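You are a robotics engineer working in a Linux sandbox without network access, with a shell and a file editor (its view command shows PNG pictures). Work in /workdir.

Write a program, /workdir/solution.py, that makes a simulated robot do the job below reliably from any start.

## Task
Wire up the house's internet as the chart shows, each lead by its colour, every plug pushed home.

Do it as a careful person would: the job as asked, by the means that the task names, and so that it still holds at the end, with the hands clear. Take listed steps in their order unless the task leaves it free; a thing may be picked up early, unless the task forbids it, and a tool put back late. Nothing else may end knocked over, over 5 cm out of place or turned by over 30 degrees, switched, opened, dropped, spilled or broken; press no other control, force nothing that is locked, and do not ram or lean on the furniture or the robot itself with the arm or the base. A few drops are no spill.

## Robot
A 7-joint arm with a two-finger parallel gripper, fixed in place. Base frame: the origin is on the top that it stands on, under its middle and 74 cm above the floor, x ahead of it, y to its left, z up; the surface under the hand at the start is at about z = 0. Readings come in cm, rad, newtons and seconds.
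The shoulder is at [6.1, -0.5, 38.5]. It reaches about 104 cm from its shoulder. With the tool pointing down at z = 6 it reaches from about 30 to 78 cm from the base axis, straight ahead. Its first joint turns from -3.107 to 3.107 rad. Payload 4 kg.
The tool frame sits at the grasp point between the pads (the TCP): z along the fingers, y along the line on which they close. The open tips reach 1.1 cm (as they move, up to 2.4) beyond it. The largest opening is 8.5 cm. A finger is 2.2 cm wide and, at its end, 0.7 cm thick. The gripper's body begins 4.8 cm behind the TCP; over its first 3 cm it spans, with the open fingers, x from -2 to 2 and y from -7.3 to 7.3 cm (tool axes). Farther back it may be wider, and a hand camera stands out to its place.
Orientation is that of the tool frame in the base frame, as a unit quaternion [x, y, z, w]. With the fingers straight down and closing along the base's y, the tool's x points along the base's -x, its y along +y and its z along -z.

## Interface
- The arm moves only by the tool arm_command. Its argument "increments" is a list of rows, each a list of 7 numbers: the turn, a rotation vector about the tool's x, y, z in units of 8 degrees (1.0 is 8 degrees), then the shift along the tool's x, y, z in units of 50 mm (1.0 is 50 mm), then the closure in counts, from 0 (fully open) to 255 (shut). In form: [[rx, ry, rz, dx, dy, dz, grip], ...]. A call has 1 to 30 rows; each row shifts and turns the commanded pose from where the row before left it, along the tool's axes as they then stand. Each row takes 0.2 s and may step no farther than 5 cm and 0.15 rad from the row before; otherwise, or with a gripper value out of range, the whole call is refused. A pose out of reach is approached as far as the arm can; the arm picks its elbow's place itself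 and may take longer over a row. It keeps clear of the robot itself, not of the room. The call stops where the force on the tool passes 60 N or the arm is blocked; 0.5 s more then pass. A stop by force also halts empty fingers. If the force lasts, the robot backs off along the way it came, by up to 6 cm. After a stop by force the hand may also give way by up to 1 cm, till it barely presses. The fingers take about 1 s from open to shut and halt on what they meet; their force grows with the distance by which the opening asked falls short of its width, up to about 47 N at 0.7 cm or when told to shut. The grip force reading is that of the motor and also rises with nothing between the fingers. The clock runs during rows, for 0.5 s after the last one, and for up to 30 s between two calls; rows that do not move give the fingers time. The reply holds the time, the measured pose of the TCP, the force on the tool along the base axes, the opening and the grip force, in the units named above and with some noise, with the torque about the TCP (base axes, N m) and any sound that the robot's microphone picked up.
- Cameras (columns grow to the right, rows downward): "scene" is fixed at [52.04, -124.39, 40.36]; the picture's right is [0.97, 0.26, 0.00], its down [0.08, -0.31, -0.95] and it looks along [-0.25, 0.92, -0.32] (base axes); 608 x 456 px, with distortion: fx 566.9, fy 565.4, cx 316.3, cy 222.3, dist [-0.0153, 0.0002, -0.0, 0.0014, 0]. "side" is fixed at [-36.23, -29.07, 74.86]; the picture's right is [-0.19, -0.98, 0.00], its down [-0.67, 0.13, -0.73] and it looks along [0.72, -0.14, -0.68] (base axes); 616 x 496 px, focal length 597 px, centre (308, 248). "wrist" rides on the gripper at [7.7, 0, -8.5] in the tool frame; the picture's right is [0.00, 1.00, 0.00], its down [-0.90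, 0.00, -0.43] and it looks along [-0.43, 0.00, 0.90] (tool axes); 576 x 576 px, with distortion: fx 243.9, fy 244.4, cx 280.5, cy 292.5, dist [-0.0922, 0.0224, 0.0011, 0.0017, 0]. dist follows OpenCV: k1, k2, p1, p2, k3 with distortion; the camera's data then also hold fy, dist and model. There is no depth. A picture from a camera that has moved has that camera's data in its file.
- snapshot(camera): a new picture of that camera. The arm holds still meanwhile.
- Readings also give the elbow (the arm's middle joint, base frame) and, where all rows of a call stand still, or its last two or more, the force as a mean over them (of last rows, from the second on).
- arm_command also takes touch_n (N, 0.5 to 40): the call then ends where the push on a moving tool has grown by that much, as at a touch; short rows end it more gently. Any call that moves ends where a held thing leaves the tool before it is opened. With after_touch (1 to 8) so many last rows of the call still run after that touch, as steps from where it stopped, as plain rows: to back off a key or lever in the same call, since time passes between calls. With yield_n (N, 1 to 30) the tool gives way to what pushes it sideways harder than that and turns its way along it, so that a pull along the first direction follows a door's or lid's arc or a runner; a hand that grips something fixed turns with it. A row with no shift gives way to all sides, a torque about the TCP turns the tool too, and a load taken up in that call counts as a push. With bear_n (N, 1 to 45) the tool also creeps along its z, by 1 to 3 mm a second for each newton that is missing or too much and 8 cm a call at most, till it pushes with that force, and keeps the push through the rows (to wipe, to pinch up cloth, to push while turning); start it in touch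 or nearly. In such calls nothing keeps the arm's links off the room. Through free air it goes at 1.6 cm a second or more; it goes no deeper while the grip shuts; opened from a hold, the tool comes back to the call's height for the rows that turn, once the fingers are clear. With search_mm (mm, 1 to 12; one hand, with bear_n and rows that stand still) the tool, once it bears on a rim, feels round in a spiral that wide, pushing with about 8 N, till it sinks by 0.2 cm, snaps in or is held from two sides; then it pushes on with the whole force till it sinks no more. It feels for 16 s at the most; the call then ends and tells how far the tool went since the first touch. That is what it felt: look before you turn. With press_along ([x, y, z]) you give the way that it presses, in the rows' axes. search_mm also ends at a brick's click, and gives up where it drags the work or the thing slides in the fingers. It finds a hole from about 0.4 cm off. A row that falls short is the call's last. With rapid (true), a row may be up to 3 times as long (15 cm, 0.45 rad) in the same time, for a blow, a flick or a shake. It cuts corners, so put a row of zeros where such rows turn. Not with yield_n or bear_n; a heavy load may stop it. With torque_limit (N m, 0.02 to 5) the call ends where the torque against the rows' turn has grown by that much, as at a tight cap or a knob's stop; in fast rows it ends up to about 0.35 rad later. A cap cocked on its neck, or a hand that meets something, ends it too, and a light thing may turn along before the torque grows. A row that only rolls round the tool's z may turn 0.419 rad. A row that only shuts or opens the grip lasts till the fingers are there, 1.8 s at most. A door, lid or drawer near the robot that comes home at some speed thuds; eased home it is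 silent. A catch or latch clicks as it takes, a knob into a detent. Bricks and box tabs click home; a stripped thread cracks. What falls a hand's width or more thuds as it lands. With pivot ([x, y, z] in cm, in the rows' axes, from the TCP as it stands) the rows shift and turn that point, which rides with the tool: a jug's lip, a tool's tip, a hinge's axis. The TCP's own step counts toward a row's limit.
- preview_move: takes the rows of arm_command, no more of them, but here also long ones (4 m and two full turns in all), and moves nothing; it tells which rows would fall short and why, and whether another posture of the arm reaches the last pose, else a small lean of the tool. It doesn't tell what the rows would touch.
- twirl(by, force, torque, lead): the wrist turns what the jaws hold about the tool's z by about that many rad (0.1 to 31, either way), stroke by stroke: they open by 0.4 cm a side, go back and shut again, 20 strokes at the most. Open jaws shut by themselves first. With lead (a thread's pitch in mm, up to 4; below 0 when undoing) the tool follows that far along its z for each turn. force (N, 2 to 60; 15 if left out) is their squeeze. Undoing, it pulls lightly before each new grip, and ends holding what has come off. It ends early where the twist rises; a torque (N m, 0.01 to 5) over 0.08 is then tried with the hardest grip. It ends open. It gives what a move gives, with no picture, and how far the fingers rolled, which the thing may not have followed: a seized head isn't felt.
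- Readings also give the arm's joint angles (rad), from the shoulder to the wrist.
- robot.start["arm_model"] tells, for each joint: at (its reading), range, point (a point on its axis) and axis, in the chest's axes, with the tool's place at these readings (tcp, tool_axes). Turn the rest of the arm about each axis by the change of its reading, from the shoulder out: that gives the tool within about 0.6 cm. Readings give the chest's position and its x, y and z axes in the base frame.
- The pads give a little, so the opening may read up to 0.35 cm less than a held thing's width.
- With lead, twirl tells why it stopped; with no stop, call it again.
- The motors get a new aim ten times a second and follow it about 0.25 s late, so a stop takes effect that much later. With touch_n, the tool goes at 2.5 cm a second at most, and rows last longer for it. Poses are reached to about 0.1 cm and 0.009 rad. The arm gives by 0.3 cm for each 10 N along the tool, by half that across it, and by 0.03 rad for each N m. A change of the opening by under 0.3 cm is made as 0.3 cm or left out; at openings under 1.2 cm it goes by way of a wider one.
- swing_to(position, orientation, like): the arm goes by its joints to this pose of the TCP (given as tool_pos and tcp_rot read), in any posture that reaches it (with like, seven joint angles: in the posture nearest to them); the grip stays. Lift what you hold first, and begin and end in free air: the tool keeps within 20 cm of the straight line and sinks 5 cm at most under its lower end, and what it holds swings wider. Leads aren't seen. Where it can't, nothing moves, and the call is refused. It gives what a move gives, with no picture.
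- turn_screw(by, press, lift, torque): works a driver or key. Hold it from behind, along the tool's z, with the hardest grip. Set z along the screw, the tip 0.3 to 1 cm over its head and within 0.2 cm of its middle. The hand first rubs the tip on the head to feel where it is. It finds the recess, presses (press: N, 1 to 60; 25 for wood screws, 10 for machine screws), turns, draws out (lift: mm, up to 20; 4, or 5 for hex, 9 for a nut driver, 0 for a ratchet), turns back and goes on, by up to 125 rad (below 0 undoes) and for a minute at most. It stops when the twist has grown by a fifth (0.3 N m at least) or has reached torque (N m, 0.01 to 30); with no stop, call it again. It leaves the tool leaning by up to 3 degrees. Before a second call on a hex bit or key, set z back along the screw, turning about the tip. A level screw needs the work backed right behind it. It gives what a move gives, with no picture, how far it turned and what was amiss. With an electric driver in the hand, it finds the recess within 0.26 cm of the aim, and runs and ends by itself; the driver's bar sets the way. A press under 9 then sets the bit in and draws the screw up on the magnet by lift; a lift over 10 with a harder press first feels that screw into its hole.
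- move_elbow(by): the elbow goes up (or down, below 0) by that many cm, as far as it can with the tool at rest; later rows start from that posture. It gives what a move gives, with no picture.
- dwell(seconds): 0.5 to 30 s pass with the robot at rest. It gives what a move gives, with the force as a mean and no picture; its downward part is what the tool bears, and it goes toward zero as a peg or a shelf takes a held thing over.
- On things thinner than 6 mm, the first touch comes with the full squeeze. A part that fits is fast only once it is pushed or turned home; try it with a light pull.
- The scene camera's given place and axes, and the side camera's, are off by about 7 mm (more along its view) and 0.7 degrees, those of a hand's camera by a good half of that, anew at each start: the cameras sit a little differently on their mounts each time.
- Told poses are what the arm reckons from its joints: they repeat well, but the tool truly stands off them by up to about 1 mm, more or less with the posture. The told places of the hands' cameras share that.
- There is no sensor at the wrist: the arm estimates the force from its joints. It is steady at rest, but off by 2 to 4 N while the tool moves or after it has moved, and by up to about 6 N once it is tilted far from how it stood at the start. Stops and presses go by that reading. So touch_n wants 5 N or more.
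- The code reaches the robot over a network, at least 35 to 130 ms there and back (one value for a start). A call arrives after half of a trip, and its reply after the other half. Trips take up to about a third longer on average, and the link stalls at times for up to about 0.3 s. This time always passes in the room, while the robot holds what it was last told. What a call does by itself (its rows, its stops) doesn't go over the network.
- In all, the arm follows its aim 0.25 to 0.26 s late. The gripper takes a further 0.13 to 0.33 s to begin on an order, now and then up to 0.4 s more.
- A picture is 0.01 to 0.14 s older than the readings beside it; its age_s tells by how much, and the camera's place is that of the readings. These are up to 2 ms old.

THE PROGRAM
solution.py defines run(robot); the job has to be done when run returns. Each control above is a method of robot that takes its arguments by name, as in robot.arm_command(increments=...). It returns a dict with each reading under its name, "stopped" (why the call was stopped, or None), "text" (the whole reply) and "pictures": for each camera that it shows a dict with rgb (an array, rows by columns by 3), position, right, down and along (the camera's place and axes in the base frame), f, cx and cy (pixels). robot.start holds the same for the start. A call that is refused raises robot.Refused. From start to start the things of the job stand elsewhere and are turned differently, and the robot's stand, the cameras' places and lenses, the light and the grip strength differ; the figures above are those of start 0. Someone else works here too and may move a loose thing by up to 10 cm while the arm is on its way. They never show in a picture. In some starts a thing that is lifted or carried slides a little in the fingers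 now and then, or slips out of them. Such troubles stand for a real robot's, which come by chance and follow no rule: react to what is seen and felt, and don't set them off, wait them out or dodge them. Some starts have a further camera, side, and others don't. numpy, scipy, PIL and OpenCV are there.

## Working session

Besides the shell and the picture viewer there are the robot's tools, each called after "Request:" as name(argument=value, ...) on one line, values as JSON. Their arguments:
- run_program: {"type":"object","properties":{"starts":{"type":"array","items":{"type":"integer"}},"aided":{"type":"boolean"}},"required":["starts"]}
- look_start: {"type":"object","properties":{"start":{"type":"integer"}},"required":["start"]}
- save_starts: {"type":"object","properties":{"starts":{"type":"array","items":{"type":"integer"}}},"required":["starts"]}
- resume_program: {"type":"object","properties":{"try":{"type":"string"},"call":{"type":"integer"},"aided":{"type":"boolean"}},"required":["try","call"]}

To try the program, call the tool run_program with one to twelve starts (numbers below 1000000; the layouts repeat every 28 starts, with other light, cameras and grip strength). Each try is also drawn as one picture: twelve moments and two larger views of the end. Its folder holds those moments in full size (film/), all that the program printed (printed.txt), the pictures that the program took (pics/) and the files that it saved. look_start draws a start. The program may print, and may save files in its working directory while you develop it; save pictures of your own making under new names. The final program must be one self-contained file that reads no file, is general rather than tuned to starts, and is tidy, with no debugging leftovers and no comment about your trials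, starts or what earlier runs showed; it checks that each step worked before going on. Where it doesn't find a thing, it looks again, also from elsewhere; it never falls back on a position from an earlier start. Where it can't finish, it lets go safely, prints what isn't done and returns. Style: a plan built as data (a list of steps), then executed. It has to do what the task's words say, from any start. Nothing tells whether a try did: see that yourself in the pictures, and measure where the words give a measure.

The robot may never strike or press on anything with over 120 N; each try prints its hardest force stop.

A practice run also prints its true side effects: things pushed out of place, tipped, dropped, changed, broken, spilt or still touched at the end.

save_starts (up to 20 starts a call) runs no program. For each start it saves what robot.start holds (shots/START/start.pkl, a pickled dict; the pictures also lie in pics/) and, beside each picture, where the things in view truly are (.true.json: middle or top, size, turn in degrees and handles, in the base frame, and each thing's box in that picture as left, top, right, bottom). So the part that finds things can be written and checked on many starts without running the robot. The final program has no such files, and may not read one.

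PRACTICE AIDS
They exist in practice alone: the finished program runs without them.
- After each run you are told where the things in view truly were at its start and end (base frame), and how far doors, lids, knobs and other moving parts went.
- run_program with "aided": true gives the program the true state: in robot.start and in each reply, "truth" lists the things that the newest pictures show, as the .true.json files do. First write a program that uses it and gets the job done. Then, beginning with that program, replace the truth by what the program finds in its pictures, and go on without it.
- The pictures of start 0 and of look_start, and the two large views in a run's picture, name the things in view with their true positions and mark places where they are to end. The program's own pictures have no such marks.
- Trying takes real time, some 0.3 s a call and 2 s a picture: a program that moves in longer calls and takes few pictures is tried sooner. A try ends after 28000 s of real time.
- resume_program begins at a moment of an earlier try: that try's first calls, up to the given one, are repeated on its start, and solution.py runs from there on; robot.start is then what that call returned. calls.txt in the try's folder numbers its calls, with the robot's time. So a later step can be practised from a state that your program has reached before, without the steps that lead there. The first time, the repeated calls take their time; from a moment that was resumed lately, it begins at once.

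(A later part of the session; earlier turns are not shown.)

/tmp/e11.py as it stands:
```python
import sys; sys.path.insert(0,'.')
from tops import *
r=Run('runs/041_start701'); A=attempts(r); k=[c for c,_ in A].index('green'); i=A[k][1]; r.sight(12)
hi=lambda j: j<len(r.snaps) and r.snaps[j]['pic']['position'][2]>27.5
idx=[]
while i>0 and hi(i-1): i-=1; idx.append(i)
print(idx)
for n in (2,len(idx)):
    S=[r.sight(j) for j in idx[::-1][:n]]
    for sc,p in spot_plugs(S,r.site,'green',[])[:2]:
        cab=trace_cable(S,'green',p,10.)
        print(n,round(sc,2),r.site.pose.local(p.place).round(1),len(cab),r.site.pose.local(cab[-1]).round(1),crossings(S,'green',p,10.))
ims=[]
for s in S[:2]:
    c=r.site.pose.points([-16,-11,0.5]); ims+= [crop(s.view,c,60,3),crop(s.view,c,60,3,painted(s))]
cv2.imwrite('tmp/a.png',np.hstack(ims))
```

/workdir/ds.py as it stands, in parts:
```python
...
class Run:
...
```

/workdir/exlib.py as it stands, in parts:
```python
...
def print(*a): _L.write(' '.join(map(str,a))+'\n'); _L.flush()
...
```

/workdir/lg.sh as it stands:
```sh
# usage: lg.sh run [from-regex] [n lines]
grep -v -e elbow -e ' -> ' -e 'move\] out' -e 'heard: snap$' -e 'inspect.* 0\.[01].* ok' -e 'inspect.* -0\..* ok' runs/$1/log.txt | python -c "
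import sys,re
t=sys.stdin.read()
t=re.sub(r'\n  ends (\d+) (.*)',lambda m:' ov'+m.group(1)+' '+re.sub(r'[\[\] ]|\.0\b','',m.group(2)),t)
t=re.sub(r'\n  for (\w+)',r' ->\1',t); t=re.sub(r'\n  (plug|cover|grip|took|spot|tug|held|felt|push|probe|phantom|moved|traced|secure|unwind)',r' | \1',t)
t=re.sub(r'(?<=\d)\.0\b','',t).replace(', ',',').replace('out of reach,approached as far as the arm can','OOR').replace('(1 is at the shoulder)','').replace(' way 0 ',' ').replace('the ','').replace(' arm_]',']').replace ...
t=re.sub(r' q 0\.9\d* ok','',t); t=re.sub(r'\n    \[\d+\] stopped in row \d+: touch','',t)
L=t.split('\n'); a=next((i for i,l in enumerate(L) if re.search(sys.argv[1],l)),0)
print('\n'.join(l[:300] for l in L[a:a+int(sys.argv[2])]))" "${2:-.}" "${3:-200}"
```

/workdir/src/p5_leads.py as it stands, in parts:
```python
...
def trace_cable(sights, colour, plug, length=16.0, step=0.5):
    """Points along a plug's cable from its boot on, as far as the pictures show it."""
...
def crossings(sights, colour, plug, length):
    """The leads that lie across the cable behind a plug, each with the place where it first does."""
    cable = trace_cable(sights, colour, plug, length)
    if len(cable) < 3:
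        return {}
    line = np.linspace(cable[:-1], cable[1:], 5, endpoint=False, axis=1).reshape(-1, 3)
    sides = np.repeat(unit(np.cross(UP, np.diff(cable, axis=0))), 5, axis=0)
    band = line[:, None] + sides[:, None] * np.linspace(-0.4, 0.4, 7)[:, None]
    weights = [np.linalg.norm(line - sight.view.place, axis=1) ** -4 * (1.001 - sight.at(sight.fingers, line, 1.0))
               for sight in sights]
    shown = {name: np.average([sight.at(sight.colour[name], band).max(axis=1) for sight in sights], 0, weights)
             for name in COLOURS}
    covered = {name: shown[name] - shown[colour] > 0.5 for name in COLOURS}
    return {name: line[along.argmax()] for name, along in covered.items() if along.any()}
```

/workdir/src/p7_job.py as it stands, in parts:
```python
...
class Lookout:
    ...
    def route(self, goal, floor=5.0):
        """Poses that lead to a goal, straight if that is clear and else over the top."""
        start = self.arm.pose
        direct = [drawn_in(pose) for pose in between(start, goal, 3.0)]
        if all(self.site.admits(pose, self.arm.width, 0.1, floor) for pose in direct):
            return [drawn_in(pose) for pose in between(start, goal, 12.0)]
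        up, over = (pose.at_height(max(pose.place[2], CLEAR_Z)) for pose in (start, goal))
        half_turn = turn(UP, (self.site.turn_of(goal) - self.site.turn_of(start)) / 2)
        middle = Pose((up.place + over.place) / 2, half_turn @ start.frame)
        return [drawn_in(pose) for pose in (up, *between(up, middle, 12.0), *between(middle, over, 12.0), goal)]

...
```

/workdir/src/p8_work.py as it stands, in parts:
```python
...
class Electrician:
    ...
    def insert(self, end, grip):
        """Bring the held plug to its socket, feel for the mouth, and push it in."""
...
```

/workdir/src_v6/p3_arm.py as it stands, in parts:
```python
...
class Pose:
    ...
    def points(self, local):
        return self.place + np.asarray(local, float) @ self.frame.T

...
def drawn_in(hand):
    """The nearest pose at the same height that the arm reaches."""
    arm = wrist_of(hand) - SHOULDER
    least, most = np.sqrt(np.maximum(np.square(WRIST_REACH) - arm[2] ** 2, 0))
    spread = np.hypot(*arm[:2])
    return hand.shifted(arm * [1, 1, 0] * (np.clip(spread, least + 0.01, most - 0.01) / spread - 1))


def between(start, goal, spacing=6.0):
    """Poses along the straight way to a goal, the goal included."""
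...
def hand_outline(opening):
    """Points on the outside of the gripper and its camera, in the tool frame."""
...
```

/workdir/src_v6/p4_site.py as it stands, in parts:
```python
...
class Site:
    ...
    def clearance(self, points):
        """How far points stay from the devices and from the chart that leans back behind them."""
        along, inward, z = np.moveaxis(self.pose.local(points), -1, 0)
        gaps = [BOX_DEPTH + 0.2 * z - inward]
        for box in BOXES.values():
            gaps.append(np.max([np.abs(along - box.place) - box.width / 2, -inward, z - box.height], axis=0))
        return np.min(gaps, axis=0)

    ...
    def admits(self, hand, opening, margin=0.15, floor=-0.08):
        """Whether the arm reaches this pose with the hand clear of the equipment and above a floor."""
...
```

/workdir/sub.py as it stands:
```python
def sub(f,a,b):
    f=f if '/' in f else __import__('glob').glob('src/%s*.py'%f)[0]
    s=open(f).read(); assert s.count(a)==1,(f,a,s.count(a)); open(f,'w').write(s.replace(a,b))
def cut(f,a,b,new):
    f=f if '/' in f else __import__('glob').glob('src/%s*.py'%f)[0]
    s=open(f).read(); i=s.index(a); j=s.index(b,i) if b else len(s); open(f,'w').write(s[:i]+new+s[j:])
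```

View /workdir/tmp/a.png

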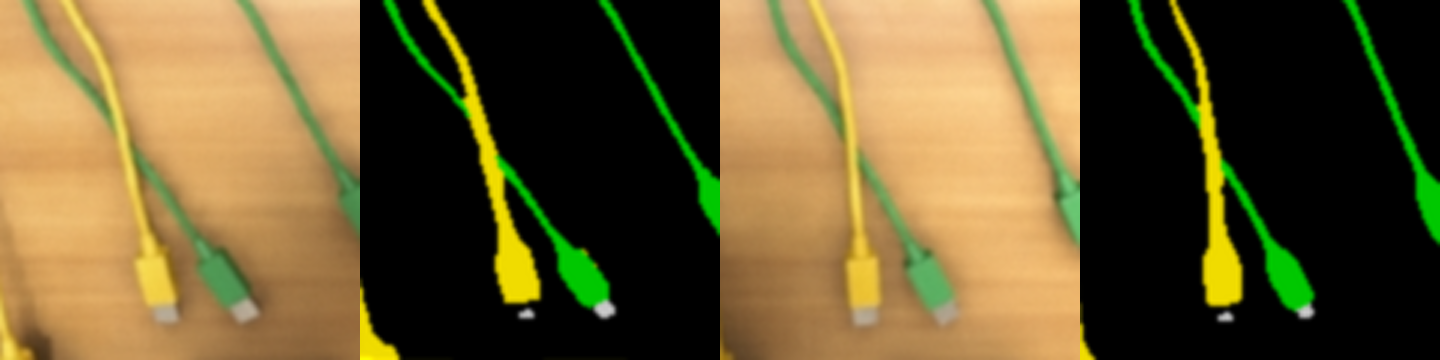

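```bash
cd /workdir && grep -A1 "passed its limit" runs/0{22,28,30,31,40,41}_*/log.txt | cut -c1-200 | grep -v '^--' | head -30
cat > /tmp/e12.py <<'E'
import sys; sys.path.insert(0,'.')
from tops import *
P=lambda c: Pose(np.array(c[3],float),Rotation.from_quat(c[4]).as_matrix())
for d in sorted(glob.glob('runs/04[01]_*')):
    r=Run(d); C=r.rec['calls']; out=[]
    for a,b in zip(C,C[1:]):
        p,q=P(a),P(b)
        if b[1]!='arm_command' or np.linalg.norm(p.place-q.place)<3 or a[6]<1.7: continue
        cl=[r.site.clearance(h.points(hand_outline(a[6]))).min() for h in [p]+between(p,q,0.5)]
        if min(cl)<1.0 and min(cl)<min(cl[0],cl[-1])-0.1: out.append('%d:%.1f'%(b[0],min(cl)))
    print(d[5:],*out)
E
python /tmp/e12.py
```

```text
runs/022_start16/log.txt:    [312 arm_] stopped in row 1: the force on the tool passed its limit at 60 N (the readings are from after the stop)
runs/022_start16/log.txt-grey t 359 snap 52 call 314 
runs/022_start21/log.txt:    [378 arm_] stopped in row 5: the force on the tool passed its limit at 65 N (the readings are from after the stop)
runs/022_start21/log.txt-  TROUBLE the arm met resistance on its way [4.1, -9.1, 13.7]
runs/031_start607/log.txt:    [571 arm_] stopped in row 11: the force on the tool passed its limit at 60 N (the readings are from after the stop)
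runs/031_start607/log.txt-grey t 700 snap 84 call 577 
runs/031_start614/log.txt:    [494 arm_] stopped in row 1: the force on the tool passed its limit at 60 N (the readings are from after the stop)
runs/031_start614/log.txt-green t 641 snap 100 call 498 
runs/041_start645/log.txt:    [557 arm_] stopped in row 6: the force on the tool passed its limit at 72 N (the readings are from after the stop)
runs/041_start645/log.txt-  TROUBLE the arm met resistance on its way [-16.7, -1.1, 10.8]
runs/041_start645/log.txt:    [575 arm_] stopped in row 6: the force on the tool passed its limit at 70 N (the readings are from after the stop)
runs/041_start645/log.txt-  TROUBLE the arm met resistance on its way [-16.9, -1.0, 10.8]
runs/041_start645/log.txt:    [593 arm_] stopped in row 6: the force on the tool passed its limit at 71 N (the readings are from after the stop)
runs/041_start645/log.txt-  TROUBLE the arm met resistance on its way [-16.8, -1.0, 10.9]
runs/041_start645/log.txt:    [611 arm_] stopped in row 6: the force on the tool passed its limit at 72 N (the readings are from after the stop)
runs/041_start645/log.txt-  TROUBLE the arm met resistance on its way [-16.9, -1.0, 10.8]
040_start607 15:0.6 121:0.8 171:0.2 277:0.4 280:-0.5 318:0.5 321:0.5 347:0.3 350:0.3 392:1.0 395:0.1 540:-0.1
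040_start645 49:-0.4 137:0.6 140:0.3 251:0.6 254:0.6 280:0.8 283:0.8 359:0.7 362:-0.4 498:0.0 501:0.7 525:0.1 552:0.0 594:0.3 623:0.3 653:0.4 685:0.3 716:0.2 745:0.4 779:0.3 809:0.2 842:0.6 853:0.6
040_start647 15:0.7 164:0.2 167:0.5 200:0.4 203:0.4 334:0.8 337:0.7 383:0.7 386:-0.4 573:0.1
040_start648 204:1.0 207:0.7 254:-0.3 257:0.2 328:0.4 331:0.4 368:0.8 371:0.8 930:0.4 933:-0.2
040_start650 49:0.8 88:0.8 91:0.2 139:0.4 206:0.9 332:0.9 335:0.8 733:0.7
040_start652 49:0.6 79:0.8 82:0.7 165:0.8 168:0.1 202:0.6 205:-0.3 263:0.9 530:1.0 618:0.8 621:0.9
040_start654 15:0.7 45:0.4 48:0.4 130:0.6 133:-0.1 169:-0.0 205:0.9 242:0.6 395:0.7 398:-0.0 591:0.0 597:0.6 694:0.9
040_start657 79:0.7 199:0.5 202:-0.3 241:0.0 244:0.9 292:0.5 533:0.5 536:0.7
040_start659 49:0.5 211:0.7 214:0.8 806:0.8
040_start663 15:0.8 118:0.8 164:0.2 308:0.4 311:-0.5 353:0.5 356:0.5 401:0.2 527:-0.2
040_start667 144:0.5 291:0.8 652:0.5
040_start669 15:0.6 45:0.8 48:0.8 134:1.0 137:0.9 212:0.3 251:0.9 254:0.6 301:1.0 764:-0.4
041_start645 49:-0.4 134:0.7 137:0.4 248:0.3 251:0.4 332:-0.1 489:0.2 516:0.3
041_start672 82:0.2 118:0.9 121:0.3 163:-0.3 166:0.2 200:0.6 203:-0.2 241:-0.2 244:-0.2 284:0.8 287:0.3 534:-0.2
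041_start673 49:-0.5 136:0.7 139:0.5 329:0.8 332:0.8 374:0.6 377:-0.1 539:1.0
041_start674 15:0.9 244:0.4 642:0.3
041_start677 49:-0.2 52:-0.2 115:0.9 118:0.5 161:0.6 194:0.6 197:0.3 230:0.8 233:0.1 275:0.0 278:-0.0 326:0.1
041_start679 49:0.2 118:0.5 163:-0.2 166:-0.3 364:0.7 367:0.3 695:0.8 698:1.0
041_start681 78:0.8 195:-0.3 198:0.1 234:0.9 449:0.6 452:0.7 495:0.8 498:0.2 558:0.2 561:0.9
041_start683 49:0.4 134:-0.0 137:0.6 770:1.0
041_start684 123:1.0 126:0.3 169:-0.3 172:0.2 244:0.6 247:-0.2 285:0.3 288:0.3 335:0.6
041_start686 49:-0.1 52:0.8 82:0.3 85:0.3 144:-0.2 231:0.8 234:0.2 267:0.4 270:0.1 392:0.7 558:-0.1
041_start701 49:-0.3 130:0.7 133:0.3 247:0.2 250:0.1 294:0.9 297:0.3 460:0.2 463:0.7 1006:-0.2 1009:-0.2
041_start729 49:-0.3 132:0.8 135:0.5 249:0.6 252:0.6 297:0.8 300:-0.2 451:0.4 490:0.4
```

```bash
cd /workdir && cat > /tmp/e13.py <<'E'
import sys; sys.path.insert(0,'.')
from sub import *
sub('p7','''        direct = [drawn_in(pose) for pose in between(start, goal, 3.0)]
        if all(self.site.admits(pose, self.arm.width, 0.1, floor) for pose in direct):
''','''        direct = [drawn_in(pose) for pose in between(start, goal, 1.0)]
        margins = [np.clip(0.25 * min(i + 1, len(direct) - 1 - i), 0.1, 1.2) for i in range(len(direct))]
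        if all(self.site.admits(pose, self.arm.width, margin, floor) for pose, margin in zip(direct, margins)):
''')
sub('p5','''    cable = trace_cable(sights, colour, plug, length)
    if len(cable) < 3:''','''    cable = trace_cable(sights, colour, plug, length + 12.0)[:round(2 * length)]
    if len(cable) < 3:''')
E
python /tmp/e13.py; python /tmp/e11.py; python tops.py "[('041_start681',[1,2,3,17,18,19,20,24,27])]" 3 0.14 2>/dev/null; ./lg.sh 041_start681 'yellow t 1180' 20 | grep -v TROUBLE | cut -c1-200
```

```text
[95, 94, 93, 92, 91]
2 0.89 [-17.8  -5.8   0.7] 9 [-14.5 -11.4   0.6] {'yellow': array([ 21.78142478, -27.62517741,   0.47180662])}
2 0.88 [-25.   -9.4   0.7] 21 [-18.8 -20.2   0.2] {}
5 0.9 [-17.8  -5.8   0.7] 21 [-11.2 -16.4   0.2] {'yellow': array([ 21.84169355, -27.43239658,   0.44179736])}
5 0.89 [-25.   -9.4   0.7] 21 [-18.8 -20.2   0.2] {}
yellow t 1180 snap 171 call 860  ov2 9,-16 ->LAN | plug [8.6,-15.9,1] [73,13,-5] q 0.85 ok | cover 1.28 | grip [-3.4,-8.6] cable SHIFT cost 2.69 way 0.01   | took 0.32 | tug [5,-1] to [11,-14] c 11.52
yellow t 1220 snap 176 call 889  ov2 9,-15 ->LAN | plug [8.7,-15.3,1] [70,10,-6] q 0.86 ok | cover 1.37 | grip 15 body in cost 3.64 way 0.44 slide [-3.5 -6.1] 
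yellow t 1260 snap 182 call 921  | unwind [-0.7,1.18,-0.68,1.11,0.56,1.55,-0.32] ov2 8,-16 ->LAN | plug [7.9,-16.1,1] [76,11,-3] q 0.85 ok | cover 1.43 | grip 39 body SHIFT cost 3.77 way 0.05 slide [ 
yellow t 1306 snap 188 call 957  ov2 8,-16 ->LAN | plug [8,-16.3,0.9] [77,12,-3] q 0.86 ok | cover 1.18 | grip [-5.6,-10.6] cable SHIFT cost 4.44 way 0.37   | took 0.35 | tug [5,0] to [11,-14] c 12.15
yellow t 1345 snap 193 call 986  ov2 8,-15 ->LAN | plug [8.4,-15.3,1] [65,13,-6] q 0.85 ok | cover 1.52 | grip [-4.4,-9.9] cable SHIFT cost 3.28 way 0.03   | took 0.32 | tug [4,2] to [12,-12] c 12.21
yellow t 1384 snap 198 call 1015  ov2 9,-15 ->LAN | plug [7.9,-15.2,1] [71,7,-10] q 0.8 ok | cover 1.87 | grip [-5.8,-9.8] cable SHIFT cost 3.5 way 0.03   | took 0.35 | tug [4,3] to [12,-12] c 12.26
yellow t 1426 snap 203 call 1047  ov2 9,-15 ->LAN | plug [8.2,-14.7,0.7] [76,2,-6] q 0.85 TRUE d=[-0.02,0.15,0.11] yaw-2 tilt85 | cover 1.29 | grip 52 boot SHIFT cost 4.09 way 0.4 slide [1.7 1. ]  | s
yellow t 1519 snap 220 call 1115  ov2 -12,-11 ->LAN | plug [-11.7,-11.3,0.7] [14,1,-2] | grip 6 body in cost 0.49  
END seated 10 snapped 10 True t 1606.4 snaps 237
```

View /workdir/tmp/a.png

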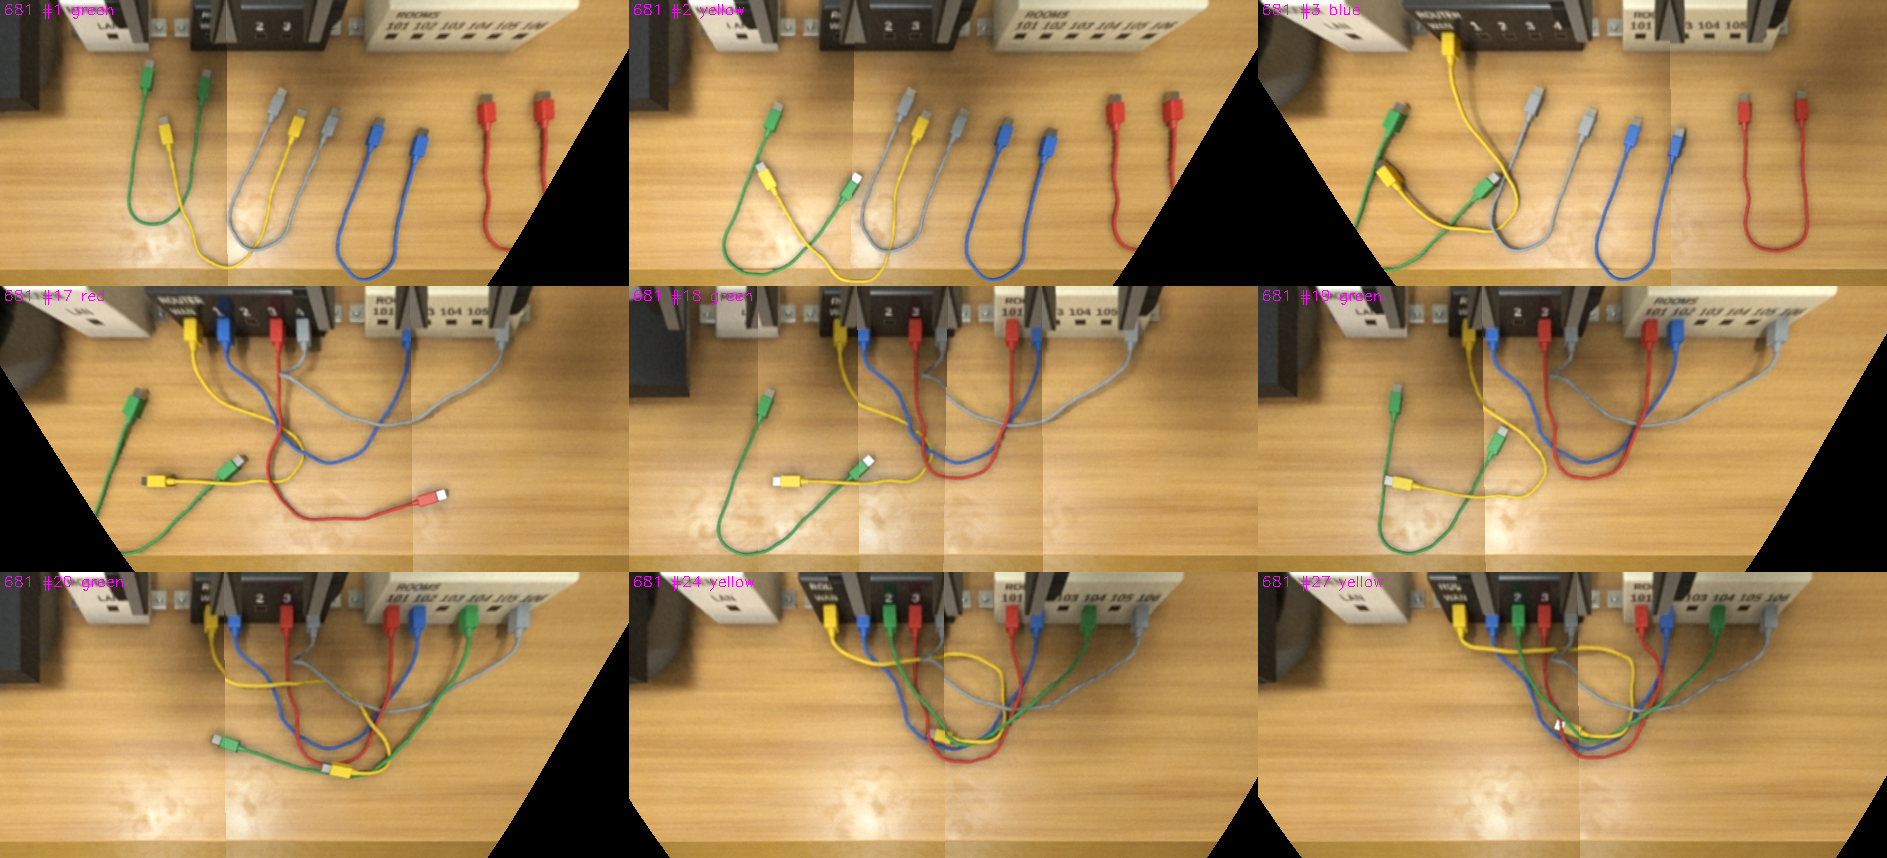

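```bash
cd /workdir && ls && cat build.sh final.sh && wc -l src/*.py && cat src/p9_plan.py
```

```text
ba0.py
body.py
body_c.py
body_map.tmpl
body_push.py
body_push.tmpl
body_t.py
body_x.py
build.sh
camlib.py
cases.pkl
cases.py
dev_head.py
ds.py
exlib.py
final.sh
ins.py
last.sh
lay.py
lg.sh
mkbody.py
mkcases.py
mkpush.py
mont.py
names.py
pics
runs
shots
shots.py
show.py
solution.py
src
src_v1
src_v2
src_v3
src_v4
src_v5
src_v6
start0
sub.py
sumy.py
t_a.py
t_c.py
t_col.py
t_d.py
t_e.py
t_f.py
t_g.py
t_geo.py
t_h.py
t_j.py
t_k.py
t_l.py
t_m.py
t_n.py
t_o.py
t_p.py
t_push.py
t_q.py
t_r.py
t_row.py
t_s21.py
t_snap.py
t_sv.py
t_tilt.py
t_tr.py
tex0.py
tmp
tops.py
#!/bin/bash
# development build: parts + harness + body
cat src/p[0-9]*.py dev_head.py ${1:-body.py} > solution.py && python -c "import ast;ast.parse(open('solution.py').read())"
#!/bin/bash
# final build: the parts without the development lines
cat src/p[0-9]*.py | grep -v '# DEV$' > solution.py && python names.py solution.py && python -m pyflakes solution.py 2>/dev/null
grep -n -w -e log -e note -e trace -e dump -e Spy -e _REC -e vs_truth -e truth -e open solution.py | grep -v -e 'np\.log' -e 'log(red'
awk 'length>120{print FILENAME": "FNR": "$0}' solution.py
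   157 src/p1_base.py
   211 src/p2_row.py
   205 src/p3_arm.py
   130 src/p4_site.py
    60 src/p4b_chart.py
   333 src/p5_leads.py
   115 src/p6_grips.py
   216 src/p7_job.py
   577 src/p8_work.py
    48 src/p9_plan.py
  2052 total
# ------------------------------------------------------------------ the plan

PREPARATION = [(Electrician.survey,), (Electrician.read_chart,)]
RIGHT_END_FIRST = ("grey", "green")
ANCHORED = ("yellow", "blue")


def build_plan(chart):
    """The steps that wire up a chart, each an action with its arguments.

    The right ends of two leads go in first, which keeps these from being dragged about.  A cable
    that lies under another one snags, so the way is cleared before each lead is laid.  The later
    rounds do only what the inspection has found amiss.
    """
    anchoring = [(action, colour, chart[colour][1]) for colour in ANCHORED
                 for action in (Electrician.uncross, Electrician.make_way, Electrician.connect)]
    wiring = []
    for colour in COLOURS:
        sockets = chart[colour][::-1] if colour in RIGHT_END_FIRST else chart[colour]
        wiring += [(action, colour, *sockets)
                   for action in (Electrician.unhook, Electrician.make_way, Electrician.connect)]
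        wiring.append((Electrician.mend,))
    return anchoring + 3 * [*wiring, (Electrician.inspect,)]


def perform(job, action, *arguments):
    """Carry out one step; False if it did not work."""
    try:
        action(job, *arguments)
    except job.setbacks as trouble:
        print(f"{action.__name__}: {trouble}")
        log("STEP FAILED", action.__name__, repr(trouble))  # DEV
        return False
    return True


def run(robot):
    robot = Spy(robot)  # DEV
    job = Electrician(robot)
    try:
        if all(perform(job, *step) for step in PREPARATION):
            for step in build_plan(job.chart):
                perform(job, *step)
    except Exception:  # DEV
        import traceback; log("FATAL", traceback.format_exc())  # DEV
    finally:
        job.finish()
        log("END seated", len(job.seated), "snapped", len(job.snapped), job.inspected, "t", robot.last["t"], "snaps", len(_REC["snaps"])); dump()  # DEV
```

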